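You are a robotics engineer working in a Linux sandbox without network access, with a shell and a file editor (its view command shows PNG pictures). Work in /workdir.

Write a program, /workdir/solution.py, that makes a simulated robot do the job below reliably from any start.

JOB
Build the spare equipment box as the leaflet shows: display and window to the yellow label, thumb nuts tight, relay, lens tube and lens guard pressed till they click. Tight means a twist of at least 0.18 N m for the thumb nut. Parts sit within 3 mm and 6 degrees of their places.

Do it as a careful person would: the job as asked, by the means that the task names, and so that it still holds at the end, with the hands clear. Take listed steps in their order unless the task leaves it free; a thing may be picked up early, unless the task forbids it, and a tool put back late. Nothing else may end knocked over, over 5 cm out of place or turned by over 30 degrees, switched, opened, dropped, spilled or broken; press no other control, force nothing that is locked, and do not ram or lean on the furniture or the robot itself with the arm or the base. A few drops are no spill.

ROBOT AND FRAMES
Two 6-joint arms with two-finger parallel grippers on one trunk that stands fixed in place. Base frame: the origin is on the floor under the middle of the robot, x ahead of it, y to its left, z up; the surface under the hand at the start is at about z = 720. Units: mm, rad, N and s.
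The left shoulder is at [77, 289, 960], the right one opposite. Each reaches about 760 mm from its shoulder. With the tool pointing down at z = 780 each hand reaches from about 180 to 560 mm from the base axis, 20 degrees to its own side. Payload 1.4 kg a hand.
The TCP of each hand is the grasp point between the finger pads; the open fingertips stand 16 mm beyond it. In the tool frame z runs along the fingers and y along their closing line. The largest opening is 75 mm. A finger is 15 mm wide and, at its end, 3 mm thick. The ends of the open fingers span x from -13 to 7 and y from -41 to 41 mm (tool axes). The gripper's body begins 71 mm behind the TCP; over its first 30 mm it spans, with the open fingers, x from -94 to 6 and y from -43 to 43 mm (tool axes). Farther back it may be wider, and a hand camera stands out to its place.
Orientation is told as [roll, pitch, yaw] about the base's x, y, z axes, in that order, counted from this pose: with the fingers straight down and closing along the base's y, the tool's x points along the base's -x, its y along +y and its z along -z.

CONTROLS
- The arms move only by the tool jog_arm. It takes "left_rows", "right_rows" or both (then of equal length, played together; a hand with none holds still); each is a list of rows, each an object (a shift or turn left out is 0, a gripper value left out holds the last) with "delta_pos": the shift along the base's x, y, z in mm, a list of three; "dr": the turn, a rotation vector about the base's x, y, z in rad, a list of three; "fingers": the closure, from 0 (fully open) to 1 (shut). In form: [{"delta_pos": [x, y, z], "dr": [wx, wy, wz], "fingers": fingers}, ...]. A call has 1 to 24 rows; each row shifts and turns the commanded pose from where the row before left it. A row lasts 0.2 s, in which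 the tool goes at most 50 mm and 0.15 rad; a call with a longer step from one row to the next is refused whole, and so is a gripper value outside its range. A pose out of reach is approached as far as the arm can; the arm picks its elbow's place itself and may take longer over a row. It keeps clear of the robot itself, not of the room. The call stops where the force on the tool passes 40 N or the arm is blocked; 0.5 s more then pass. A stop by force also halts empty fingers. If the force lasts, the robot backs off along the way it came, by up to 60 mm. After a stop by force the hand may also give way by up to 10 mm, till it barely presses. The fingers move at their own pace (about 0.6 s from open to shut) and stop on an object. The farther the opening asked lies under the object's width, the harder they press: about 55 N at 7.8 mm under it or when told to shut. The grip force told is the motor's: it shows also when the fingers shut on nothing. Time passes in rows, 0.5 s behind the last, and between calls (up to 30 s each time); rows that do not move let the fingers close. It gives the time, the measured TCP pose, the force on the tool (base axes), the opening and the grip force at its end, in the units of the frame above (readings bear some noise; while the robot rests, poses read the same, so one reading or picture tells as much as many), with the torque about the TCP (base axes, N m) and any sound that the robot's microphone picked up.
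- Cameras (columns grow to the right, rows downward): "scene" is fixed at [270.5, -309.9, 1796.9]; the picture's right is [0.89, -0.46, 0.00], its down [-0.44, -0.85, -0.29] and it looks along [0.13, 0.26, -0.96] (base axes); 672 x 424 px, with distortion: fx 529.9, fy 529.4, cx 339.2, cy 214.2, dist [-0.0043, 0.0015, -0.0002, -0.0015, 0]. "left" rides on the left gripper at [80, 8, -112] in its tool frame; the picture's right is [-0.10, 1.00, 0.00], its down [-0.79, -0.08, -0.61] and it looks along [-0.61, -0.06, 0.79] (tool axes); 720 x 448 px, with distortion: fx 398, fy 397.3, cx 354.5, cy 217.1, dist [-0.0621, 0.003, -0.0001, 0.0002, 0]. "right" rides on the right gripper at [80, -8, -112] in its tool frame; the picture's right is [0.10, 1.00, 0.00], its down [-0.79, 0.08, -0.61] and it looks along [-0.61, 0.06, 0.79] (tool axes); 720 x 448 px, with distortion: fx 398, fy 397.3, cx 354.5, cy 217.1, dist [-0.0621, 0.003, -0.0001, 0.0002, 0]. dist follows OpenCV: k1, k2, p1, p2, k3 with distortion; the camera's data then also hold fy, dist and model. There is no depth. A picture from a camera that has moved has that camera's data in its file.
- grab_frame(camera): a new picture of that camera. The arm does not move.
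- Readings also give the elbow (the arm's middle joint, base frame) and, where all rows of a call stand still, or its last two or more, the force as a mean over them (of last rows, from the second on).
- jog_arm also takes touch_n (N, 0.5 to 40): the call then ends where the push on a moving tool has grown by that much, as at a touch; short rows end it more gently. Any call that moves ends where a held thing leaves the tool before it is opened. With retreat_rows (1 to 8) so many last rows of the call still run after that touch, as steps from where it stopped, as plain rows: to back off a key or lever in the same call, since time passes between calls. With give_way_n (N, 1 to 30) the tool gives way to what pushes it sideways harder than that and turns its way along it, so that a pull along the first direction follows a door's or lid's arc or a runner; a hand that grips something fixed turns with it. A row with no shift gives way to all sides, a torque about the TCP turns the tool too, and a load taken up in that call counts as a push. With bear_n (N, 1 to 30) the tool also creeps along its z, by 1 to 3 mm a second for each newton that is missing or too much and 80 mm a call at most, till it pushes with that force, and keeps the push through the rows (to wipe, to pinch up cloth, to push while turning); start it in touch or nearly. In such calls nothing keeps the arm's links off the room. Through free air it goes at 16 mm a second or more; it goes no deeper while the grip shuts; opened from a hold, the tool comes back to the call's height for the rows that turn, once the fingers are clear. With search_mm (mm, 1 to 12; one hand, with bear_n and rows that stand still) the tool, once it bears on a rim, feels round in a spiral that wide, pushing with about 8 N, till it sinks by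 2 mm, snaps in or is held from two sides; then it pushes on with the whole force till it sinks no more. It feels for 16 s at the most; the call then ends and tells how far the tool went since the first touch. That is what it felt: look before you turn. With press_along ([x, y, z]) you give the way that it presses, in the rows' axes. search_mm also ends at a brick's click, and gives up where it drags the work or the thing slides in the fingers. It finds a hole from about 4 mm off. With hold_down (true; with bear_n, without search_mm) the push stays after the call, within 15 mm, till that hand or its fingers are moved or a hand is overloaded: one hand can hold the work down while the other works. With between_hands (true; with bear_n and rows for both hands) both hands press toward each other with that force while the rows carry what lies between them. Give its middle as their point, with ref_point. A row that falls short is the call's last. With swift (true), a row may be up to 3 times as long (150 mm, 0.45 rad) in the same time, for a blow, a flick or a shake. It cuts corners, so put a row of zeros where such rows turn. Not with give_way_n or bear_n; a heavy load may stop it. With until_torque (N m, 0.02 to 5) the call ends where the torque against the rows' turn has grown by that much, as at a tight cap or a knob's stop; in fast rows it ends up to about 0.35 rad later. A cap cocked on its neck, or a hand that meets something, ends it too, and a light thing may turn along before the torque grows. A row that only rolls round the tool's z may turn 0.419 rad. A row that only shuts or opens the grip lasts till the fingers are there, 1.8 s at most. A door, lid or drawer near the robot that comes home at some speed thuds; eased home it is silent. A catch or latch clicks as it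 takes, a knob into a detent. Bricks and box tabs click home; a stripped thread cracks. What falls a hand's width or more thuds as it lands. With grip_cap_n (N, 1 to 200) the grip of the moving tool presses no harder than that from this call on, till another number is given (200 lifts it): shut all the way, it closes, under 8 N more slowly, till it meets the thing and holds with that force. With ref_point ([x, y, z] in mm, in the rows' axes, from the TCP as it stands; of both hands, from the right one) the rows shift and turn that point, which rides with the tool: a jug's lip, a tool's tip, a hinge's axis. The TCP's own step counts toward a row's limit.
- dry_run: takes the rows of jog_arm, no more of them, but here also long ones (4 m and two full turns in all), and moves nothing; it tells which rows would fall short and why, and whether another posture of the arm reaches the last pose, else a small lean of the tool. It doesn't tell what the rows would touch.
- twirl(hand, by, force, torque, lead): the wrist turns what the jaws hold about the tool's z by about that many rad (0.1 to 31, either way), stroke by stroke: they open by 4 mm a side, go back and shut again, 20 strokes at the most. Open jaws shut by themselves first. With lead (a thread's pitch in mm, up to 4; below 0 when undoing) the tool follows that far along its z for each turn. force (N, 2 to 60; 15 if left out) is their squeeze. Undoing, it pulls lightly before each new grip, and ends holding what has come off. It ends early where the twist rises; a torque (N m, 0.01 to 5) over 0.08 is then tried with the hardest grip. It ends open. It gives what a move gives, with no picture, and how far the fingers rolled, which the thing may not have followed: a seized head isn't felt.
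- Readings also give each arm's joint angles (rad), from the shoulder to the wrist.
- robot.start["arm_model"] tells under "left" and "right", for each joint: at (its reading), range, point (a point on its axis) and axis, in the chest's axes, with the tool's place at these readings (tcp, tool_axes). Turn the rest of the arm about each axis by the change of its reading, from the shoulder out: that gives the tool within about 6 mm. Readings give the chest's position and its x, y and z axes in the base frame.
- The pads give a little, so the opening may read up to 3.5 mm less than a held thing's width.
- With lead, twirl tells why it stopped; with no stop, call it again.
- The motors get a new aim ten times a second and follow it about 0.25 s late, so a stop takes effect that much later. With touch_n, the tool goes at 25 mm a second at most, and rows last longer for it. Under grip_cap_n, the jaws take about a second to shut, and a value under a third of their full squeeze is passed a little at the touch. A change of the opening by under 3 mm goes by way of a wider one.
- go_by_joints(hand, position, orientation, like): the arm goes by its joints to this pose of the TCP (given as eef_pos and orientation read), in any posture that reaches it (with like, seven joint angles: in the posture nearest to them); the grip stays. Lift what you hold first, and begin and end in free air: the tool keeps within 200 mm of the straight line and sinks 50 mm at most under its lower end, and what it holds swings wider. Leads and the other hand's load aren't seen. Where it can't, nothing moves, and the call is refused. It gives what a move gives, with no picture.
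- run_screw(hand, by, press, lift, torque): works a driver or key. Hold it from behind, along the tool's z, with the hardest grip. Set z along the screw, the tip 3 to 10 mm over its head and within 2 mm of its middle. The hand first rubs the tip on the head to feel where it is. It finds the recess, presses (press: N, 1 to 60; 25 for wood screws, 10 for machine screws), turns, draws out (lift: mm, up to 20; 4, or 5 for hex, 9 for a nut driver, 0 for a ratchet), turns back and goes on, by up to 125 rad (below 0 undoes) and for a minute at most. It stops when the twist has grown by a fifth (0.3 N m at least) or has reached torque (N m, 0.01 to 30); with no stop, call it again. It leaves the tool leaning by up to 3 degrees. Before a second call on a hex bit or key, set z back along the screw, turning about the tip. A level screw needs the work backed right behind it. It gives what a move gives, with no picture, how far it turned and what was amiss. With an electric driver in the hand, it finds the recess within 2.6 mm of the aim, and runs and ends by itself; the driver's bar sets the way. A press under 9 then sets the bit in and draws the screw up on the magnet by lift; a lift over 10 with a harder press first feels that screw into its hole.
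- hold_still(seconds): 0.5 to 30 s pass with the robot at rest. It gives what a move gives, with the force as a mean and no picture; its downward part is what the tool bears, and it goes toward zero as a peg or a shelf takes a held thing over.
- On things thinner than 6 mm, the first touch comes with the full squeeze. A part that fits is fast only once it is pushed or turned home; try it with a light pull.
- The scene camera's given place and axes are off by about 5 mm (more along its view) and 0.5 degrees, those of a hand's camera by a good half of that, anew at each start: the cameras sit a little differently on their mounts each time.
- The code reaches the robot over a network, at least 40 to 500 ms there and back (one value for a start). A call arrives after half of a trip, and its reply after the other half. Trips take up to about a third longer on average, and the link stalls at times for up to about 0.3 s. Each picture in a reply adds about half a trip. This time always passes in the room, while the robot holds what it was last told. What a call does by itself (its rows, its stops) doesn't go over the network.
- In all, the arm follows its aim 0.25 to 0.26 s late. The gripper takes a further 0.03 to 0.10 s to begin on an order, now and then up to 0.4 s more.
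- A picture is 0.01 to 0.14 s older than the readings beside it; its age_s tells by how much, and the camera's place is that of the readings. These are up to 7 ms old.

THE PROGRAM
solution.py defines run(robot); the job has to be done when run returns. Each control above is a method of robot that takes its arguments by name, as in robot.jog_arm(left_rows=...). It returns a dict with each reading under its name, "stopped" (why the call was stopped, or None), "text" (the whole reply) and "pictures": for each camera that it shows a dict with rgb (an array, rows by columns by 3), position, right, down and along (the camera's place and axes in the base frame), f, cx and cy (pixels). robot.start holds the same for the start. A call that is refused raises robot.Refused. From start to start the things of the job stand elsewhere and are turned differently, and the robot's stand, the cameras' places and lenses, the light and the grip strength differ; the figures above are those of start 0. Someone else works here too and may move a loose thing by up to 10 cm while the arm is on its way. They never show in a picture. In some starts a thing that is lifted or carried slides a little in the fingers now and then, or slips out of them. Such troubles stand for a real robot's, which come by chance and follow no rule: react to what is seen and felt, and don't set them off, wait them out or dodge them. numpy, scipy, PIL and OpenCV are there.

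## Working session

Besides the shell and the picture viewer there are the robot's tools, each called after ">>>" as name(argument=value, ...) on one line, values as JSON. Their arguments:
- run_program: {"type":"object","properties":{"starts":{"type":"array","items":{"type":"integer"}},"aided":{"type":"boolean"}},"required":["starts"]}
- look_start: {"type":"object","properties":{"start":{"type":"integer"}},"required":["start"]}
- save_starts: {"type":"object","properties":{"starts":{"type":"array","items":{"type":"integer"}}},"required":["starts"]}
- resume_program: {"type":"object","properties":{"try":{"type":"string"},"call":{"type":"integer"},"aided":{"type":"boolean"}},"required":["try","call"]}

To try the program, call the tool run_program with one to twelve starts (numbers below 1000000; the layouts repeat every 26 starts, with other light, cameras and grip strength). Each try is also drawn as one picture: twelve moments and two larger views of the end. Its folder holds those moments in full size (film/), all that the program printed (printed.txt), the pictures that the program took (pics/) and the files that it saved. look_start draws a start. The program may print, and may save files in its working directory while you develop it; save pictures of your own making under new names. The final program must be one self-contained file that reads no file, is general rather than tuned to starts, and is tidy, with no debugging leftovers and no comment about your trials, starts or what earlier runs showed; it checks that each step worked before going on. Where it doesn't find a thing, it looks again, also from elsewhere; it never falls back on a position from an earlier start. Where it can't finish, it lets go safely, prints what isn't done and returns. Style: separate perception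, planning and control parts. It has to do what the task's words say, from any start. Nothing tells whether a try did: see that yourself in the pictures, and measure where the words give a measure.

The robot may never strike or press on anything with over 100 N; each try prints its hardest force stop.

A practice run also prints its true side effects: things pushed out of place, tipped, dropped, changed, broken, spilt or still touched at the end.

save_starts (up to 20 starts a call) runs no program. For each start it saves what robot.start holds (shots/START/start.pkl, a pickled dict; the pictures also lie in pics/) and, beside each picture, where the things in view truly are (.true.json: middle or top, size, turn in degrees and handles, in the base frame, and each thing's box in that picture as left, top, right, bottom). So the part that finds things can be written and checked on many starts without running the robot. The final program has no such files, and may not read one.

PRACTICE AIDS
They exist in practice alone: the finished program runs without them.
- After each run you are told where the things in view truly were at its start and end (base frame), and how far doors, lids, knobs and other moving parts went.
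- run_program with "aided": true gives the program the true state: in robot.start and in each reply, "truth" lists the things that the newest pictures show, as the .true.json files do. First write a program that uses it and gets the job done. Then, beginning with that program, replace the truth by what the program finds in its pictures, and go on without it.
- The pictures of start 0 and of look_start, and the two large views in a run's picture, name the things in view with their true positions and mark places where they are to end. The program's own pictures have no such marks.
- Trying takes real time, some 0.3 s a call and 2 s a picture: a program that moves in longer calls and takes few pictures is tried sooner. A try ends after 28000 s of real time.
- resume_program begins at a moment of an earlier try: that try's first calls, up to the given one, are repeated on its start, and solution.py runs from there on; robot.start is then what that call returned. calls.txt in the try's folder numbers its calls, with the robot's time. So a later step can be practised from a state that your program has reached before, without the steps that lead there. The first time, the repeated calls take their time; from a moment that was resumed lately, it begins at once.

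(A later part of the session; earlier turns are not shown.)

```bash
cd /workdir && cat src/a_geometry.py src/b_shapes.py src/c_parts.py
```

```text
"""Builds the spare equipment box of the leaflet with two arms and their hand cameras.

The file has four parts: geometry (frames, arm and part models), perception (pictures to poses),
planning (grasps, free places, paths) and control (arm moves and the steps of the job).
Units are mm, rad, N and s.
"""
import functools
import itertools
from dataclasses import dataclass, replace

import cv2
import numpy as np
from scipy.optimize import linear_sum_assignment
from scipy.spatial.transform import Rotation

cv2.setNumThreads(1)

# ======================================================================================
# Geometry: frames
# ======================================================================================

TABLE_Z = 720.0
UP = np.array([0.0, 0.0, 1.0])
TOOL_DOWN = np.diag([-1.0, 1.0, -1.0])


def rot_x(a):
    c, s = np.cos(a), np.sin(a)
    return np.array([[1, 0, 0], [0, c, -s], [0, s, c]])


def rot_y(a):
    c, s = np.cos(a), np.sin(a)
    return np.array([[c, 0, s], [0, 1, 0], [-s, 0, c]])


def rot_z(a):
    c, s = np.cos(a), np.sin(a)
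    return np.array([[c, -s, 0], [s, c, 0], [0, 0, 1]])


def rot_of(vector):
    return cv2.Rodrigues(np.asarray(vector, float))[0]


def vector_of(rotation):
    return Rotation.from_matrix(rotation).as_rotvec()


def wrap(angle, period=2 * np.pi):
    return (angle + period / 2) % period - period / 2


def norm(v):
    return float(np.linalg.norm(v))


def unit(v):
    return v / (np.linalg.norm(v, axis=-1, keepdims=True) + 1e-12)


class Pose:
    """A rigid transform. Calling it maps points; @ chains it with another."""

    def __init__(self, p=(0, 0, 0), R=None):
        self.p = np.array(p, float)
        self.R = np.eye(3) if R is None else np.array(R, float)

    def __call__(self, points):
        return np.asarray(points, float) @ self.R.T + self.p

    def __matmul__(self, other):
        return Pose(self(other.p), self.R @ other.R)

    def inv(self):
        return Pose(-self.p @ self.R, self.R.T)

    def shifted(self, by):
        return Pose(self.p + by, self.R)

    def raised(self, by):
        return Pose(self.p + by * UP, self.R)

    def moved(self, twist, centre):
        """Shifted by twist[:3] and turned by twist[3:] about centre, both in the outer frame."""
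        turn = rot_of(twist[3:])
        return Pose(centre + turn @ (self.p - centre) + np.array(twist[:3]), turn @ self.R)

    @property
    def yaw(self):
        return float(np.arctan2(self.R[1, 0] - self.R[0, 1], self.R[0, 0] + self.R[1, 1]))

    @property
    def lean(self):
        return float(np.arccos(np.clip(self.R[2, 2], -1, 1)))


def upright(x, y, z=TABLE_Z, yaw=0.0):
    return Pose((x, y, z), rot_z(yaw))


def tool_axes(heading, tilt=0.0):
    """Tool axes with the fingers leaning by tilt towards heading and closing level."""
    return rot_z(heading) @ rot_y(-tilt) @ TOOL_DOWN


# ======================================================================================
# Geometry: the arms
# ======================================================================================

SIDES = ("left", "right")
SIGN = {"left": -1.0, "right": 1.0}
ARM_BASE = {"left": np.array([60.0, 300.0, 960.0]), "right": np.array([60.0, -300.0, 960.0])}
SHOULDER, UPPER_ARM, WRIST = 20.0, 264.0, 74.0
FOREARM = np.array([-60.0, 0.0, 245.0])
STRAIGHT_ELBOW = np.arctan2(-FOREARM[0], FOREARM[2])
EASY_ELBOW = STRAIGHT_ELBOW + 0.38
WRIST_TO_TCP = np.array([44.0, 0.0, 166.3])


def arm_points(side, q):
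    """The first axis, shoulder, elbow, pitch joint and wrist for six joint angles."""
    links = np.array([(0, 0, 0), (SHOULDER, 0, 0), UPPER_ARM * rot_y(q[1])[:, 2], rot_y(q[1] + q[2]) @ FOREARM,
                      WRIST * rot_y(q[1] + q[2] + q[3])[:, 2]])
    return ARM_BASE[side] + np.cumsum(links, 0) @ rot_z(q[0]).T


def forward(side, q):
    """The tool's pose for six joint angles (turn, shoulder, elbow, pitch, swing, roll)."""
    R = rot_z(q[0]) @ rot_y(q[1] + q[2] + q[3]) @ rot_x(q[4]) @ rot_z(q[5])
    return Pose(arm_points(side, q)[-1] + R @ WRIST_TO_TCP, R)


def within_limits(q):
    return q[1] < 2.0 and STRAIGHT_ELBOW + 0.14 < q[2] < 2.55 and bool((np.abs(q[3:]) < (1.44, 1.4, 2.0)).all())


def inverse(side, tool):
    """The joint angles for a tool pose, or None if there are none. Their limits are not checked."""
    wrist = tool.p - tool.R @ WRIST_TO_TCP - ARM_BASE[side]
    turn = np.arctan2(wrist[1], wrist[0])
    M = rot_z(-turn) @ tool.R
    swing = -np.arcsin(np.clip(M[1, 2], -1, 1))
    pitch = np.arctan2(M[0, 2], M[2, 2]) % (2 * np.pi)
    roll = np.arctan2(M[1, 0], M[1, 1])
    out = np.hypot(wrist[0], wrist[1]) - SHOULDER - WRIST * np.sin(pitch)
    up = wrist[2] - WRIST * np.cos(pitch)
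    span, forearm = np.hypot(out, up), norm(FOREARM)
    if not 50 < span < UPPER_ARM + forearm:
        return None
    bend = np.arccos((span ** 2 - UPPER_ARM ** 2 - forearm ** 2) / (2 * UPPER_ARM * forearm))
    shoulder = np.arctan2(out, up) - np.arctan2(forearm * np.sin(bend), UPPER_ARM + forearm * np.cos(bend))
    elbow = bend + STRAIGHT_ELBOW
    return np.array([turn, shoulder, elbow, pitch - shoulder - elbow, swing, roll])


def joint_twists(side, q, centre):
    """The tool's twist about centre for each joint's turn: an array 6 x 6, one column a joint."""
    turn, pitch = rot_z(q[0]), rot_z(q[0]) @ rot_y(q[1] + q[2] + q[3])
    points = arm_points(side, q)
    axes = np.array([UP, turn[:, 1], turn[:, 1], turn[:, 1], pitch[:, 0], pitch @ rot_x(q[4])[:, 2]])
    return np.vstack([np.cross(axes, centre - points[[0, 1, 2, 3, 4, 4]]).T, axes.T])


def polar_of(side, point):
    """The direction and the level distance of a point from the arm's first axis."""
    x, y = point[:2] - ARM_BASE[side][:2]
    return float(np.arctan2(y, x)), float(np.hypot(x, y))


def polar_tool(side, bearing, radius, z, tilt=0.0, roll=0.0):
    """A tool pose told from the arm's first axis. Bearing and roll count towards the other arm."""
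    bearing, roll = SIGN[side] * bearing, SIGN[side] * roll
    place = ARM_BASE[side][:2] + radius * np.array([np.cos(bearing), np.sin(bearing)])
    return Pose((*place, z), tool_axes(bearing + roll, tilt))


def joints_of(side, reply):
    j, s = reply[side + "_joint angles"], SIGN[side]
    return np.array([s * j[0], j[1], j[3], j[4], s * (j[5] - np.pi / 2), s * j[6]])


def tool_of(side, reply):
    R = Rotation.from_euler("xyz", reply[side + "_orientation"]).as_matrix() @ TOOL_DOWN
    return Pose(reply[side + "_eef_pos"], R)


# ======================================================================================
# Geometry: shapes and their edges
# ======================================================================================

@dataclass
class Cylinder:
    r: float
    z0: float
    z1: float
    x: float = 0.0
    y: float = 0.0
    rims: str = "top bottom sides"

    def edges(self, eye, step):
        centre = np.array([self.x, self.y, 0.0])
        away = eye[:2] - centre[:2]
        facing = np.arctan2(away[1], away[0])
        half = np.arccos(min(self.r / max(norm(away), 1e-6), 1.0))
        for name, z, seen in (("top", self.z1, eye[2] > self.z1), ("bottom", self.z0, eye[2] < self.z0)):
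            if name in self.rims:
                yield arc(centre + z * UP, self.r, facing, np.pi if seen else half, step)
        if "sides" in self.rims:
            for a in (facing - half, facing + half):
                foot = centre + self.r * np.array([np.cos(a), np.sin(a), 0])
                yield line(foot + self.z0 * UP, foot + self.z1 * UP, step)

    def span(self, start, way):
        """Where the rays start + t * way enter and leave."""
        d = start[:2] - (self.x, self.y)
        a = (way[:, :2] ** 2).sum(1) + 1e-12
        mid = -(way[:, :2] @ d) / a
        square = mid ** 2 - (d @ d - self.r ** 2) / a
        half = np.sqrt(np.maximum(square, 0))
        z = (np.array([self.z0, self.z1]) - start[2]) / (way[:, 2:] + 1e-12)
        return np.maximum(mid - half, z.min(1)), np.minimum(mid + half, z.max(1))

    def distance(self, points):
        out = np.hypot(points[..., 0] - self.x, points[..., 1] - self.y) - self.r
        return signed_length(out, np.maximum(self.z0 - points[..., 2], points[..., 2] - self.z1))

    def corners(self):
        a = np.arange(16) * np.pi / 8
        return np.array([(self.x + self.r * np.cos(b), self.y + self.r * np.sin(b), z) for b in a for z in (self.z0, self.z1)])


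@dataclass
class Box:
    low: tuple
    high: tuple
    rims: str = "top bottom sides"

    def edges(self, eye, step):
        ends = np.array([self.low, self.high], float)
        seen = np.array([eye < ends[0], eye > ends[1]])
        for axis, (i, j) in itertools.product(range(3), itertools.product((0, 1), repeat=2)):
            u, v = [k for k in range(3) if k != axis]
            name = "sides" if axis == 2 else "top" if j else "bottom"
            if name in self.rims and (seen[i, u] or seen[j, v]):
                a, b = ends.copy()
                a[u] = b[u] = ends[i, u]
                a[v] = b[v] = ends[j, v]
                yield line(a, b, step)

    def span(self, start, way):
        t = (np.array([self.low, self.high])[:, None] - start) / (way + 1e-12)
        return t.min(0).max(1), t.max(0).min(1)

    def distance(self, points):
        out = np.maximum(np.array(self.low) - points, points - np.array(self.high))
        return signed_length(out[..., 0], out[..., 1], out[..., 2])

    def corners(self):
        return np.array(list(itertools.product(*zip(self.low, self.high))), float)

    def skin(self, step):
        """Points all over the faces."""
        lines = [np.linspace(a, b, int(np.ceil((b - a) / step)) + 1) for a, b in zip(self.low, self.high)]
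        points = np.stack(np.meshgrid(*lines), -1).reshape(-1, 3)
        return points[self.distance(points) > -1e-6]


@dataclass
class Ring:
    """A circle drawn on a level face; at the height 0, on the underside."""
    r: float
    z: float
    x: float = 0.0
    y: float = 0.0

    def edges(self, eye, step):
        if eye[2] > self.z if self.z else eye[2] < 0:
            yield arc(np.array([self.x, self.y, self.z]), self.r, 0.0, np.pi, step)


def signed_length(*outside):
    return np.sqrt(sum(np.maximum(o, 0) ** 2 for o in outside)) + np.minimum(np.maximum.reduce(outside), 0)


def line(a, b, step):
    n = int(np.clip(norm(b - a) / step, 1, 24))
    return a + np.outer((np.arange(n) + 0.5) / n, b - a), np.tile(unit(b - a), (n, 1))


def arc(centre, r, middle, half, step):
    n = int(np.clip(2 * half * r / step, 4 * half, 32) + 1)
    a = middle + half * ((np.arange(n) + 0.5) * 2 / n - 1)
    c, s, o = np.cos(a), np.sin(a), np.zeros(n)
    return centre + r * np.stack([c, s, o], 1), np.stack([-s, c, o], 1)


def centred_box(length, width, z0, z1, x=0.0, y=0.0, rims="top bottom sides"):
    return Box((x - length / 2, y - width / 2, z0), (x + length / 2, y + width / 2, z1), rims)


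class Shape:
    """Solids, which hide and block things; marks, which only show as edges; hollows, which let the fingers in."""

    def __init__(self, solids, marks=(), hollows=()):
        self.solids, self.marks, self.hollows = list(solids), list(marks), list(hollows)
        self.hulls = [solid.corners() for solid in self.solids]
        self.corners = np.vstack(self.hulls)
        self.skin = np.vstack([self.corners] + [s.skin(14) for s in self.solids if isinstance(s, Box)])
        self.low, self.high = self.corners.min(0), self.corners.max(0)
        self.radius = float(np.hypot(*self.corners[:, :2].T).max())
        self.middle = (self.low + self.high) / 2
        self.reach = norm(self.high - self.low) / 2
        self.height = float(self.high[2])

    def edges(self, eye, step):
        """Points and directions of the edges that face the eye, and the number of each one's edge."""
        found = [e for part in self.solids + self.marks for e in part.edges(eye, step)]
        return (np.vstack([e[0] for e in found]), np.vstack([e[1] for e in found]),
                np.repeat(np.arange(len(found)), [len(e[0]) for e in found]))

    def hides(self, eye, points, depth=0.7):
        way = points - eye
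        length = np.linalg.norm(way, axis=1)
        hidden = np.zeros(len(points), bool)
        for solid in self.solids:
            enter, leave = solid.span(eye, way)
            hidden |= (np.minimum(leave, 1) - np.maximum(enter, 0)) * length > depth
        return hidden

    def distance(self, points):
        nearest = np.minimum.reduce([solid.distance(points) for solid in self.solids])
        return np.maximum.reduce([nearest] + [-hollow.distance(points) for hollow in self.hollows])


# ======================================================================================
# Geometry: the gripper and the parts
# ======================================================================================

MOUNTS = {side: Pose((80, -8 * SIGN[side], -112), rot_z(-0.1 * SIGN[side]) @ rot_y(-0.658) @ rot_z(np.pi / 2)) for side in SIDES}
FULL_OPENING = 75.0
FINGER_TIP = 16.0
# Sections of a finger along the tool's z: z, its far side in x, its thickness.
FINGER = np.array([[16, -6, 2.2], [8, -13, 3.2], [0, -20, 4.3], [-12, -32, 6.7], [-30, -50, 14.7],
                   [-50, -85, 24], [-66, -94, 24]], float)
FINGER_FRONT = 7.0
PINCH = np.array([0.5, 0.0, 9.0])


def finger_pieces(opening):
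    """The corners of the convex pieces that make up both fingers, in the tool's frame."""
    for side, (a, b) in itertools.product((-1, 1), zip(FINGER, FINGER[1:])):
        yield np.array([(x, side * (opening / 2 + y), z) for z, far, thick in (a, b)
                        for x in (FINGER_FRONT, far) for y in (0, thick)])


STUDS = [(58.0 * i, 40.0 * j) for j in (1, -1) for i in (-1, 1)]
GAUGE_SEAT, RELAY_SEAT, CELL_SEAT, DRIER_SEAT = (0.0, -26.0), (-31.0, 29.3), (3.0, 29.3), (33.0, 29.3)
HOOD_HANDLE_Y = 21.4

SHAPES = {
    "damper": Shape([Cylinder(9.9, 0, 14.7)], [Ring(3.4, 14.7), Ring(3.4, 0)]),
    "sleeve": Shape([Cylinder(6.9, 0, 45.6)], [Ring(3.4, 45.6), Ring(3.4, 0)]),
    "nut": Shape([Cylinder(12.4, 4.5, 13.9), Cylinder(6, 0, 4.5, rims="")], [Ring(3.2, 13.9), Ring(6, 0), Ring(3.2, 0)]),
    "cell": Shape([Cylinder(6.8, 0, 31.1), Cylinder(2.3, 31.1, 32.7, rims="top")]),
    "drier": Shape([Cylinder(8.8, 0, 32.8)]),
    "relay": Shape([centred_box(23.1, 17.3, 0, 30.1)]),
    "tube": Shape([Cylinder(7.8, 0, 23.8)], [Ring(5.0, 23.8), Ring(5.0, 0)]),
    "guard": Shape([Cylinder(12.9, 0, 13.2)], [Ring(4.8, 13.2), Ring(8.3, 0)]),
    "gauge": Shape([centred_box(69.3, 38.7, 0, 35.4), Cylinder(4.7, 35.4, 41.5)]),
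    "plate": Shape([centred_box(139.8, 103.8, 0, 4.4, rims="top bottom"),
                    centred_box(77, 46.7, 4.4, 13.4, *GAUGE_SEAT), centred_box(30.7, 24.6, 4.4, 13.1, *RELAY_SEAT),
                    Cylinder(9.8, 4.4, 14.6, *CELL_SEAT), Cylinder(11.7, 4.4, 14.6, *DRIER_SEAT)],
                   [Ring(3.5, 4.4, x, y) for x, y in STUDS]
                   + [Ring(7.2, 14.6, *CELL_SEAT), Ring(9.2, 14.6, *DRIER_SEAT)],
                   [centred_box(70.4, 40, 4.4, 30, *GAUGE_SEAT)]),
    "bracket": Shape([centred_box(199.6, 104.7, 1.5, 19.3, rims="top")]
                     + [Cylinder(2.6, 19.3, 101.6, x, y) for x, y in STUDS]),
    "hood": Shape([centred_box(147.2, 112.3, 0, 49.6, rims="top"), centred_box(43.6, 14.6, 49.6, 66.9, 0, HOOD_HANDLE_Y)],
                  [Ring(3.9, 49.6, x, y) for x, y in STUDS] + [Ring(9.2, 49.6, *GAUGE_SEAT)]),
}


# The ways in which a part can lie when it is not upright: its top towards x or y, or downwards.
TOP_X, TOP_Y, TOP_DOWN = rot_y(np.pi / 2), rot_x(-np.pi / 2), rot_x(np.pi)
LIES = {"damper": [TOP_X], "sleeve": [TOP_X], "cell": [TOP_X], "drier": [TOP_X], "tube": [TOP_X],
        "nut": [TOP_X, TOP_DOWN], "guard": [TOP_X, TOP_DOWN], "relay": [TOP_X, TOP_Y, TOP_DOWN],
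        "gauge": [TOP_X, TOP_Y, TOP_Y.T], "plate": [], "hood": [], "bracket": []}
LIKE_ENDS = ("damper", "sleeve", "drier", "tube")


def toppled(pose):
    return pose.lean > 0.7


def resting(kind, turn, place):
    """The pose of a part that is turned so and rests with its middle over this place."""
    shape = SHAPES[kind]
    return Pose(place - np.array([*(turn @ shape.middle)[:2], (shape.corners @ turn[2]).min()]), turn)


def footing(kind, pose):
    """The place under a part's middle, at the height of its lowest point."""
    return np.array([*pose(SHAPES[kind].middle)[:2], pose(SHAPES[kind].corners)[:, 2].min()])


def head_up(kind, pose):
    """A part with two like ends that stands on its head counts as upright."""
    return pose @ Pose(SHAPES[kind].height * UP, TOP_DOWN) if kind in LIKE_ENDS and pose.lean > 2.4 else pose
```

```bash
cd /workdir && cat src/d_view.py src/e_fit.py src/f_belief.py
```

```text
# ======================================================================================
# Perception: pictures
# ======================================================================================

def told_camera(data):
    axes = np.array([data["right"], data["down"], data["along"]], float).T
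    return Pose(data["position"], Rotation.from_matrix(axes).as_matrix())


class Picture:
    """A hand's picture with its lens and the arm's readings. Its true poses are set by the belief."""

    def __init__(self, side, data, read, joints, opening):
        self.side, self.read, self.joints, self.opening = side, read, joints, opening
        self.rgb = np.ascontiguousarray(data["rgb"], np.uint8)
        self.focal = np.array([data["f"], data.get("fy", data["f"])], float)
        self.centre = np.array([data["cx"], data["cy"]], float)
        self.dist = np.array(data.get("dist", np.zeros(5)), float)
        self.tool, self.pose = self.read, self.read @ MOUNTS[side]
        self.table = None
        self.free = np.ones(self.rgb.shape[:2], np.uint8)

    def pixels(self, local):
        """Points of the camera's frame to pixels."""
        depth = np.maximum(local[..., 2], 1.0)
        x, y = local[..., 0] / depth, local[..., 1] / depth
        r2 = np.minimum(x * x + y * y, 2.5)
        k1, k2, p1, p2, k3 = self.dist
        radial = 1 + r2 * (k1 + r2 * (k2 + r2 * k3))
        bent = np.stack([x * radial + 2 * p1 * x * y + p2 * (r2 + 2 * x * x),
                         y * radial + p1 * (r2 + 2 * y * y) + 2 * p2 * x * y], -1)
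        return bent * self.focal + self.centre

    def rays(self, pixels):
        """Pixels to directions in the camera's frame."""
        flat = (np.asarray(pixels, float) - self.centre) / self.focal
        ray = np.concatenate([flat, np.ones_like(flat[..., :1])], -1) * 100
        for _ in range(6):
            ray[..., :2] += (pixels - self.pixels(ray)) / self.focal * 100
        return unit(ray)

    def project(self, points):
        return self.pixels(self.pose.inv()(points))

    def on_level(self, pixels, z):
        """Where the rays of these pixels meet the level z."""
        way = self.rays(pixels) @ self.pose.R.T
        return self.pose.p + way * ((z - self.pose.p[2]) / np.minimum(way[..., 2:], -1e-3))

    def shows(self, pixels):
        """Whether pixels lie in the picture and clear of the gripper."""
        return sample(self.free, pixels, cv2.INTER_NEAREST, cv2.BORDER_CONSTANT) > 0

    def colours(self, pixels):
        return sample(self.rgb, pixels).astype(np.float32)


def sample(image, pixels, way=cv2.INTER_LINEAR, border=cv2.BORDER_REPLICATE):
    shape = pixels.shape[:-1]
    count = int(np.prod(shape))
    grid = np.zeros(((count // 1024 + 1) * 1024, 2), np.float32)
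    grid[:count] = np.clip(pixels.reshape(-1, 2), -1e4, 1e4)
    out = cv2.remap(image, grid.reshape(-1, 1024, 2), None, way, borderMode=border)
    return out.reshape((-1,) + image.shape[2:])[:count].reshape(shape + image.shape[2:])


# ======================================================================================
# Perception: fitting shapes to edges
# ======================================================================================

DIRECTIONS = 8
EDGE_STAGES = {"rough": (5, (2.5, 2, 1.5, 1.2, 1, 0.8)), "fine": (2.5, (1, 0.8, 0.7, 0.7))}


def mask_gripper(picture, mount, margin=3):
    """Marks what the hand's own fingers and body cover. mount: the camera in the tool's frame."""
    free = np.ones_like(picture.free)
    body = np.array([(x, y, z) for x in (8, -94) for y in (-45, 45) for z in (-74, -85)], float)
    rack = np.array([(x, y, z) for x in (8, -94) for y in (-38, 38) for z in (-64, -75)], float)
    for piece in [*finger_pieces(picture.opening), body, rack]:
        corners = picture.pixels(mount.inv()(piece))
        cv2.fillConvexPoly(free, cv2.convexHull(np.round(corners).astype(np.int32)), 0)
    free[[0, -1]] = free[:, [0, -1]] = 0
    picture.free = cv2.erode(free, np.ones((2 * margin + 1,) * 2, np.uint8))


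def edge_layers(rgb, free):
    """For each of some directions, how clearly an edge with that normal shows at each pixel (0 to 255)."""
    image = cv2.GaussianBlur(rgb.astype(np.float32), (0, 0), 0.8)
    gx, gy = cv2.Sobel(image, -1, 1, 0, scale=1 / 8), cv2.Sobel(image, -1, 0, 1, scale=1 / 8)
    third = np.full((1, 3), 1 / 3)
    xx, xy, yy = (cv2.transform(a * b, third) for a, b in ((gx, gx), (gx, gy), (gy, gy)))
    floor = (1.0 + 0.012 * cv2.transform(image, third) + 0.5 * cv2.blur(np.sqrt(xx + yy), (15, 15))) ** 2
    for a in np.arange(DIRECTIONS, dtype=np.float32) * np.float32(np.pi / DIRECTIONS):
        across = xx * np.cos(a) ** 2 + xy * np.sin(2 * a) + yy * np.sin(a) ** 2
        clear = np.maximum(5 * across - 4 * (xx + yy), 0)
        yield (255 * clear / (clear + floor)).astype(np.uint8) * free


def layer_of(normals):
    return np.round(np.arctan2(normals[..., 1], normals[..., 0]) / np.pi * DIRECTIONS).astype(int) % DIRECTIONS


@functools.lru_cache(3)
def edge_maps(picture):
    """The picture's edge layers, once nearly sharp and once spread by some pixels."""
    layers = list(edge_layers(picture.rgb, picture.free))
    return [np.array([cv2.blur(cv2.dilate(m, np.ones((n, n), np.uint8)), (wide, wide)) for m in layers])
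            for n, wide in ((1, 3), (5, 5))]


@dataclass
class Edges:
    """Edge points of placed shapes as one picture should show them."""
    points: np.ndarray
    pixels: np.ndarray
    normals: np.ndarray
    group: np.ndarray

    def __len__(self):
        return len(self.points)


def visible(picture, points, blockers):
    """Which points the picture shows, given the shapes that stand in the way."""
    eye, local = picture.pose.p, picture.pose.inv()(points)
    keep, rays = picture.shows(picture.pixels(local)) & (local[:, 2] > 30), unit(points - eye)
    for shape, pose in blockers:
        middle = pose(shape.middle) - eye
        near = keep & (middle @ middle - (rays @ middle) ** 2 < shape.reach ** 2)
        if near.any():
            back = pose.inv()
            keep[near] = ~shape.hides(back(eye), back(points[near]))
    return keep


def expected_edges(picture, placed, blockers=(), spacing=4.0):
    """placed and blockers are lists of (shape, pose); both hide edges, only the first gives some."""
    eye, points, ways, groups = picture.pose.p, [], [], []
    for number, (shape, pose) in enumerate(placed):
        local_eye = pose.inv()(eye)
        p, way, group = shape.edges(local_eye, spacing * norm(local_eye - shape.middle) / picture.focal[0])
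        points.append(pose(p))
        ways.append(way @ pose.R.T)
        groups.append(group + 1000 * number)
    points, ways, groups = np.vstack(points), np.vstack(ways), np.concatenate(groups)
    keep = visible(picture, points, [*placed, *blockers])
    points, pixels = points[keep], picture.project(points[keep])
    along = unit(picture.project(points + 0.3 * ways[keep]) - pixels)
    return Edges(points, pixels, along[:, ::-1] * (1, -1), groups[keep])


def pixel_rates(picture, points, centre):
    """How the pixels of points move with a twist of them about centre: an array n x 2 x 6."""
    base = picture.project(points)
    shift = np.stack([(picture.project(points + 0.05 * e) - base) / 0.05 for e in np.eye(3)], -1)
    return np.concatenate([shift, np.cross((points - centre)[:, None], shift)], -1)


def edge_support(picture, pixels, normals, slack):
    """The clearness (0 to 1) of edges at pixels (... x n x 2); with slack, within some pixels of them."""
    maps = edge_maps(picture)[int(slack)]
    u = np.clip(pixels[..., 0] + 0.5, 0, maps.shape[2] - 1).astype(np.int32)
    v = np.clip(pixels[..., 1] + 0.5, 0, maps.shape[1] - 1).astype(np.int32)
    return maps.ravel()[(layer_of(normals) * maps.shape[1] + v) * maps.shape[2] + u] / np.float32(255)


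def edge_candidates(picture, edges, reach, most=4):
    """Looks along each normal. Gives the offsets of the clearest steps in colour and their weights."""
    offsets = np.arange(-reach - 1.5, reach + 1.6, 0.5)
    normal = edges.normals[:, None, None]
    grid = (edges.pixels[:, None, None] + offsets[:, None, None] * normal
            + np.array([-1.2, 0, 1.2])[:, None] * normal[..., ::-1] * (1, -1))
    profile = picture.colours(grid).mean(2)
    step = np.sqrt(((profile[:, 3:] - profile[:, :-3]) ** 2).mean(2))
    step = (step[:, 1:] + step[:, :-1]) / 2
    floor = 2.5 + 0.03 * profile[:, 2:-2].mean(2)
    a, b, c = step[:, :-2], step[:, 1:-1], step[:, 2:]
    strongest = cv2.dilate(step, np.ones((1, 11), np.uint8))[:, 1:-1]
    weight = (b >= a) * (b > c) * b ** 2 / (b ** 2 + floor[:, 1:-1] ** 2) * np.minimum(1.6 * b / (strongest + 1e-6), 1) ** 2
    weight = weight * picture.shows(grid[:, 3:-3, 1])
    place = offsets[3:-3] + 0.25 * (a - c) / np.minimum(a - 2 * b + c, -1e-6)
    best = np.argsort(-weight, 1)[:, :most]
    weight = np.take_along_axis(weight, best, 1)
    return np.take_along_axis(place, best, 1) * (weight > 0), weight


def settle(rates, offsets, weights, start, widths, pull):
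    """Robust least squares for rates @ x = one of each row's offsets, with a unit prior about -pull."""
    x = start
    for width in widths:
        miss = offsets - (rates @ x)[:, None]
        share = weights * np.exp(-0.5 * (miss / width) ** 2)
        pick = share.argmax(1)[:, None]
        w = np.take_along_axis(share, pick, 1)[:, 0]
        target = np.take_along_axis(offsets, pick, 1)[:, 0]
        information = (rates.T * w) @ rates / max(width, 1.0) ** 2 + np.eye(len(x))
        x = np.linalg.solve(information, (rates.T * w) @ target / max(width, 1.0) ** 2 - pull)
    return x, agreement(rates @ x, offsets, weights, widths[-1]), information


def agreement(moved, offsets, weights, width):
    return (weights * np.exp(-0.5 * ((offsets - moved[:, None]) / width) ** 2)).max(1)


@dataclass
class Fit:
    """A shape's pose as seen, the share of its edges that show there, and their number."""
    pose: Pose
    score: float = 0.0
    count: int = 0

    @property
    def weight(self):
        return self.score * self.count / (self.count + 25)


def fit_shape(pictures, shape, pose, freedom, blockers=(), centre=None, search=True):
    """Moves a shape onto its edges in pictures whose cameras are known.

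    freedom (6 x k) holds the twists about centre that are one standard deviation each."""
    centre = pose(shape.middle) if centre is None else centre
    total, fit = np.zeros(freedom.shape[1]), Fit(pose)
    for stage in ("search", "rough", "fine", "fine")[0 if search else 1:]:
        views = [(p, expected_edges(p, [(shape, fit.pose)], blockers)) for p in pictures]
        views = [(p, e, pixel_rates(p, e.points, centre + freedom[:3] @ total) @ freedom) for p, e in views if len(e) > 5]
        if not views:
            return Fit(pose)
        if stage == "search":
            total = search_edges(*max(views, key=lambda view: len(view[1])))
        else:
            reach, widths = EDGE_STAGES[stage]
            across = np.vstack([(e.normals[:, :, None] * rates).sum(1) for _, e, rates in views])
            offsets, weights = map(np.vstack, zip(*[edge_candidates(p, e, reach) for p, e, _ in views]))
            step, share, _ = settle(across, offsets, weights, 0 * total, widths, total)
            total, fit.score, fit.count = total + step, float(share.mean()), len(share)
        fit.pose = pose.moved(freedom @ total, centre)
    return fit


def search_edges(picture, edges, rates):
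    """The best of many trial moves, drawn ever closer round the best ones so far."""
    draw = np.random.default_rng(0)
    some = draw.permutation(len(edges))[:160]
    pixels, normals, rates = edges.pixels[some], edges.normals[some], rates[some]
    _, wide, ways = np.linalg.svd(rates.reshape(2 * len(some), -1) / np.sqrt(len(some)), full_matrices=False)
    k = int(min((wide > 0.8).sum(), 6))
    if norm(wide[:k]) < 1.5:
        return np.zeros(rates.shape[2])
    wide, rates = wide[:k], (rates @ ways[:k].T).reshape(-1, k).T.astype(np.float32)
    trials = np.vstack([np.zeros(k), 1.3 * draw.normal(size=(int(np.clip(25 * norm(wide) ** 1.5, 150, 4000)), k))])
    for slack, radius in ((True, 3.0), (True, 1.5), (False, 0.8), (False, 0)):
        moved = pixels.astype(np.float32) + (trials.astype(np.float32) @ rates).reshape(len(trials), -1, 2)
        value = edge_support(picture, moved, normals, slack).mean(1) - 0.004 * (trials ** 2).sum(1)
        best = trials[np.argsort(-value)[:8]]
        trials = np.vstack([best, best.repeat(30, 0) + draw.normal(size=(240, k)) * np.minimum(radius / wide, 0.6)])
    return best[0] @ ways[:k]


def freedom_of(shift, turn):
    """Independent shifts (mm) and turns (degrees) about the base's axes, as standard deviations."""
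    sizes = np.concatenate([np.broadcast_to(shift, 3), np.radians(np.broadcast_to(turn, 3))])
    return np.diag(sizes)[:, sizes > 0]


# ======================================================================================
# Perception: what is believed about the hands and the parts
# ======================================================================================

COUNTS = {"bracket": 1, "damper": 4, "plate": 1, "gauge": 1, "relay": 1, "cell": 1, "drier": 1, "tube": 1,
          "sleeve": 4, "hood": 1, "nut": 4, "guard": 1}
# How the joints give under the arm's weight: the turn at a middle posture, and its change with the posture.
SAG, SAG_POSTURE = np.radians([0, 0.58, -0.27, 1.15, 0, 0]), np.array([0, 0.8, 1.1, 1.0, 0, 0])
SAG_RATE = np.array([0, 0.0042, -0.0033, -0.0088, -0.0125, 0])
# The readings are zeroed near this tool pose; that shifts and tips each arm's frame.
ZEROED_AT, FRAME_TWIST = (0.0, 390.0, 780.0), np.array([4.5, 0, 0.6, 0, -0.0143, 0])
OFFSET_SPREAD = np.radians([0.5, 0.45, 0.35, 2.2, 1.7, 2.2])
MOUNT_SPREAD = np.array([2.3, 2.0, 2.3, 0.004, 0.004, 0.01])
DRIFT_SPREAD = np.radians([0.13, 0.12, 0.15, 0.2, 0.12, 0.1])
STRETCHED_SPREAD = np.radians([0, 0.3, 0.5, 0.4, 0, 0])
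FRAME_SPREAD = np.array([0.8, 0.8, 1.0, 0.003, 0.006, 0.001])
DOUBTED = 2


@dataclass(eq=False)
class Thing:
    """One part. `where` is "lost", "table", "held" or "built"; `slot` points into the belief.

    `lie` is its turn from upright if it has toppled; `misses` counts the last pictures that failed to show it."""
    kind: str
    slot: slice
    z: float = TABLE_Z
    where: str = "lost"
    lie: np.ndarray = None
    misses: int = 0

    @property
    def shape(self):
        return SHAPES[self.kind]


class Belief:
    """A Kalman filter over each hand's errors and each part's place and turn.

    A hand has lasting joint offsets, a twist of its camera on the mount, a drift of the joints that
    changes with the posture, and a twist of the whole arm's frame."""

    def __init__(self):
        self.hands = {side: slice(24 * n, 24 * n + 24) for n, side in enumerate(SIDES)}
        kinds = [kind for kind, count in COUNTS.items() for _ in range(count)]
        self.things = [Thing(kind, slice(48 + 3 * n, 51 + 3 * n)) for n, kind in enumerate(kinds)]
        self.last_joints = {side: np.zeros(6) for side in SIDES}
        self.zeroed = {side: polar_tool(side, *ZEROED_AT) for side in SIDES}
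        self.mean = np.zeros(48 + 3 * len(kinds))
        self.doubt(dict.fromkeys(SIDES, 1.0), 1.0)

    def doubt(self, shares, shift):
        """Keeps the values, but allows each hand this share of its whole spread and each part this shift."""
        root = np.diag(np.concatenate([OFFSET_SPREAD, MOUNT_SPREAD, DRIFT_SPREAD, FRAME_SPREAD] * 2
                                      + [(shift, shift, shift / 150)] * len(self.things)))
        for side, tool in self.zeroed.items():
            hand = self.hands[side]
            root[hand, hand][18:21, :6] = -joint_twists(side, inverse(side, tool), tool.p)[:3] * OFFSET_SPREAD
            root[hand] *= shares[side]
        self.cov = root @ root.T

    def errors(self, side):
        """The hand's joint offsets, mount twist, drift and frame twist."""
        return self.mean[self.hands[side]].reshape(4, 6)

    def offsets(self, side, joints):
        return SAG + SAG_RATE * (joints - SAG_POSTURE) + self.errors(side)[0] + self.errors(side)[2]

    def frame(self, side):
        return Pose().moved(FRAME_TWIST + self.errors(side)[3], self.zeroed[side].p)

    def mount(self, side):
        return MOUNTS[side].moved(self.errors(side)[1], MOUNTS[side].p)

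    def true_tool(self, side, read, joints):
        return self.frame(side) @ forward(side, joints + self.offsets(side, joints)) @ forward(side, joints).inv() @ read

    def joints_at(self, side, tool):
        """The true joint angles and their readings when the hand truly has this pose, or None."""
        q = inverse(side, self.frame(side).inv() @ tool)
        return None if q is None else (q, q - self.offsets(side, q - self.offsets(side, q)))

    def aim(self, picture):
        """Sets the picture's camera where it is believed to have been."""
        side = picture.side
        picture.tool = self.true_tool(side, picture.read, picture.joints)
        picture.pose = picture.tool @ self.mount(side)

    def of_kind(self, kind):
        return [thing for thing in self.things if thing.kind == kind]

    def standing(self, without=()):
        return [thing for thing in self.things if thing.where in ("table", "built") and thing not in without]

    def assembly(self):
        """The bracket and all that is built on it."""
        return self.of_kind("bracket") + [thing for thing in self.things if thing.where == "built"]

    def pose(self, thing):
        x, y, yaw = self.mean[thing.slot]
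        return Pose((x, y, thing.z), rot_z(yaw) if thing.lie is None else rot_z(yaw) @ thing.lie)

    def placed(self, things):
        return [(thing.shape, self.pose(thing)) for thing in things]

    def put(self, thing, pose, where="table", shift=2.0, turn=1.5):
        """Starts a part afresh at a pose that is known to `shift` mm and `turn` degrees."""
        pose = head_up(thing.kind, pose)
        thing.z, thing.where, thing.lie, thing.misses = pose.p[2], where, pose.R if toppled(pose) else None, 0
        self.mean[thing.slot] = *pose.p[:2], pose.yaw if thing.lie is None else 0.0
        self.cov[thing.slot] = self.cov[:, thing.slot] = 0
        self.cov[thing.slot, thing.slot] = np.diag([shift, shift, np.radians(turn)]) ** 2

    def loosen(self, things, shift, turn):
        """Allows that these parts have moved as one."""
        centre, rates = self.pose(things[0]).p, np.zeros((len(self.mean), 3))
        for thing in things:
            x, y, _ = self.pose(thing).p - centre
            rates[thing.slot] = np.array([[1, 0, -y], [0, 1, x], [0, 0, 1]]) * (shift, shift, np.radians(turn))
        self.cov += rates @ rates.T

    def move_assembly(self, pose):
        """Puts the bracket at this pose, and all that is built on it along with it."""
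        things = self.assembly()
        change = pose @ self.pose(things[0]).inv()
        for thing in things:
            self.put(thing, change @ self.pose(thing), "table" if thing is things[0] else "built", 0.5, 0.3)
        self.loosen(things, 2.0, 1.5)

    def turn_round(self, thing):
        """Gives a part half a turn where it stands."""
        if thing.kind == "bracket":
            self.move_assembly(self.pose(thing) @ Pose(R=rot_z(np.pi)))
        else:
            self.mean[thing.slot.stop - 1] += np.pi

    def note_joints(self, side, joints):
        """The drift fades as the posture changes; the first joint's play changes at the least move."""
        change = np.abs(joints - self.last_joints[side])
        self.last_joints[side] = joints
        keep = np.full(6, np.exp(-change.sum() / 1.5 - 0.02))
        keep[0] = min(keep[0], max(1 - change[0] / 0.02, 0.6 * keep[0]))
        drift = np.arange(len(self.mean))[self.hands[side]][12:18]
        self.mean[drift] *= keep
        self.cov[drift] *= keep[:, None]
        self.cov[:, drift] *= keep
        spread = DRIFT_SPREAD + STRETCHED_SPREAD * np.clip((EASY_ELBOW + 0.15 - joints[2]) / 0.3, 0, 1)
        self.cov[drift, drift] += (1 - keep ** 2) * spread ** 2

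    def shake(self, side, times):
        """Allows that the hand lies farther from where it is believed than it mostly does."""
        drift = np.arange(len(self.mean))[self.hands[side]][12:18]
        self.cov[drift, drift] += (times * DRIFT_SPREAD) ** 2

    def camera_rates(self, picture):
        """How the camera's twist about its lens depends on the state: an array 6 x n."""
        side = picture.side
        joints = joint_twists(side, picture.joints + self.offsets(side, picture.joints), picture.pose.p)
        frame, rates = np.eye(6), np.zeros((6, len(self.mean)))
        frame[:3, 3:] = np.cross(np.eye(3), picture.pose.p - self.zeroed[side].p).T
        rates[:, self.hands[side]] = np.hstack([joints, np.kron(np.eye(2), picture.tool.R), joints, frame])
        return rates

    def edge_rates(self, picture, edges, things):
        """How the pixels of edges depend on the state: an array n x 2 x state."""
        rates = -pixel_rates(picture, edges.points, picture.pose.p) @ self.camera_rates(picture)
        for number, thing in enumerate(things):
            own = edges.group // 1000 == number
            rates[own, :, thing.slot] = pixel_rates(picture, edges.points[own], self.pose(thing).p)[..., [0, 1, 5]]
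        return rates

    def observe(self, picture, blockers=(), ignored=()):
        """Fits all standing parts to the picture's edges. Gives each seen part's (score, edge count)."""
        self.aim(picture)
        things = [t for t in self.standing(ignored) if in_view(picture, t.shape, self.pose(t))]
        blockers = [*blockers, *self.placed(self.standing([*things, *ignored]))]
        start, root = self.mean.copy(), np.linalg.cholesky(self.cov + 1e-12 * np.eye(len(self.cov)))
        size, scores, trusted = len(start), {}, np.ones(len(things))
        total = np.zeros(size + 3 * len(things))
        for stage in ("search", "rough", "fine", "fine") if things else ():
            edges = expected_edges(picture, self.placed(things), blockers)
            if len(edges) < 8:
                self.mean = start
                break
            rates, owner = self.edge_rates(picture, edges, things) @ root, edges.group // 1000
            if stage == "search":
                total[:size] = search_edges(picture, edges, rates)
            else:
                across = np.hstack([(edges.normals[:, :, None] * rates).sum(1), model_slack(edges, len(things))])
                reach, widths = EDGE_STAGES[stage]
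                offsets, weights = edge_candidates(picture, edges, reach)
                total[size:] = 0
                step, share, information = settle(across, offsets, weights * trusted[owner, None], 0 * total, widths, total)
                total += step
                share = agreement(across @ step, offsets, weights, widths[-1])
                scores = {t: (float(share[owner == n].mean()), int((owner == n).sum()))
                          for n, t in enumerate(things) if (owner == n).any()}
                trusted = np.array([np.clip((scores.get(t, (0,))[0] - 0.2) / 0.2, 0.001, 1) for t in things])
            self.mean = start + root @ total[:size]
            self.aim(picture)
        else:
            if things:
                self.cov = root @ np.linalg.inv(information)[:size, :size] @ root.T
        self.aim(picture)
        return scores


def follow_load(picture, shape, pose):
    """Fits a held part anew. It mostly stays put, but it may have slid down and swung in the fingers."""
    def fit(shift, turn, search=True):
        freedom = np.kron(np.eye(2), picture.tool.R) @ freedom_of(shift, turn)
        return fit_shape([picture], shape, pose, freedom, centre=picture.tool(PINCH), search=search)

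    best = fit((0.3, 0.3, 0.3), (0.2, 0.5, 0.2), search=False)
    for shift, turn, margin in (((0.5, 0.3, 4.5), (0.3, 2, 0.3), 0.05), ((3, 0.3, 6), (0.3, 9, 0.3), 0.2)):
        slid = fit(shift, turn)
        if slid.score > best.score + margin and norm(picture.project(slid.pose(shape.middle)) - picture.project(pose(shape.middle))) > 1.5:
            best = slid
        if best.score > 0.5:
            break
    return best


def model_slack(edges, count, pixels=0.3):
    """Lets each part's edges shift and swell a little in each picture, since no model is exact."""
    slack = np.zeros((len(edges), count, 3))
    for number in range(count):
        own = edges.group // 1000 == number
        if own.any():
            outward = unit(edges.pixels[own] - edges.pixels[own].mean(0))
            slack[own, number] = pixels * np.column_stack([edges.normals[own], (edges.normals[own] * outward).sum(1)])
    return slack.reshape(len(edges), -1)


def in_view(picture, shape, pose):
    middle = picture.pose.inv()(pose(shape.middle))
    if middle[2] < 30:
        return False
    margin = shape.reach / middle[2] * picture.focal[0]
    pixel = picture.pixels(middle)
    return bool((pixel > -margin).all() and (pixel < np.array(picture.free.shape[::-1]) + margin).all())
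```

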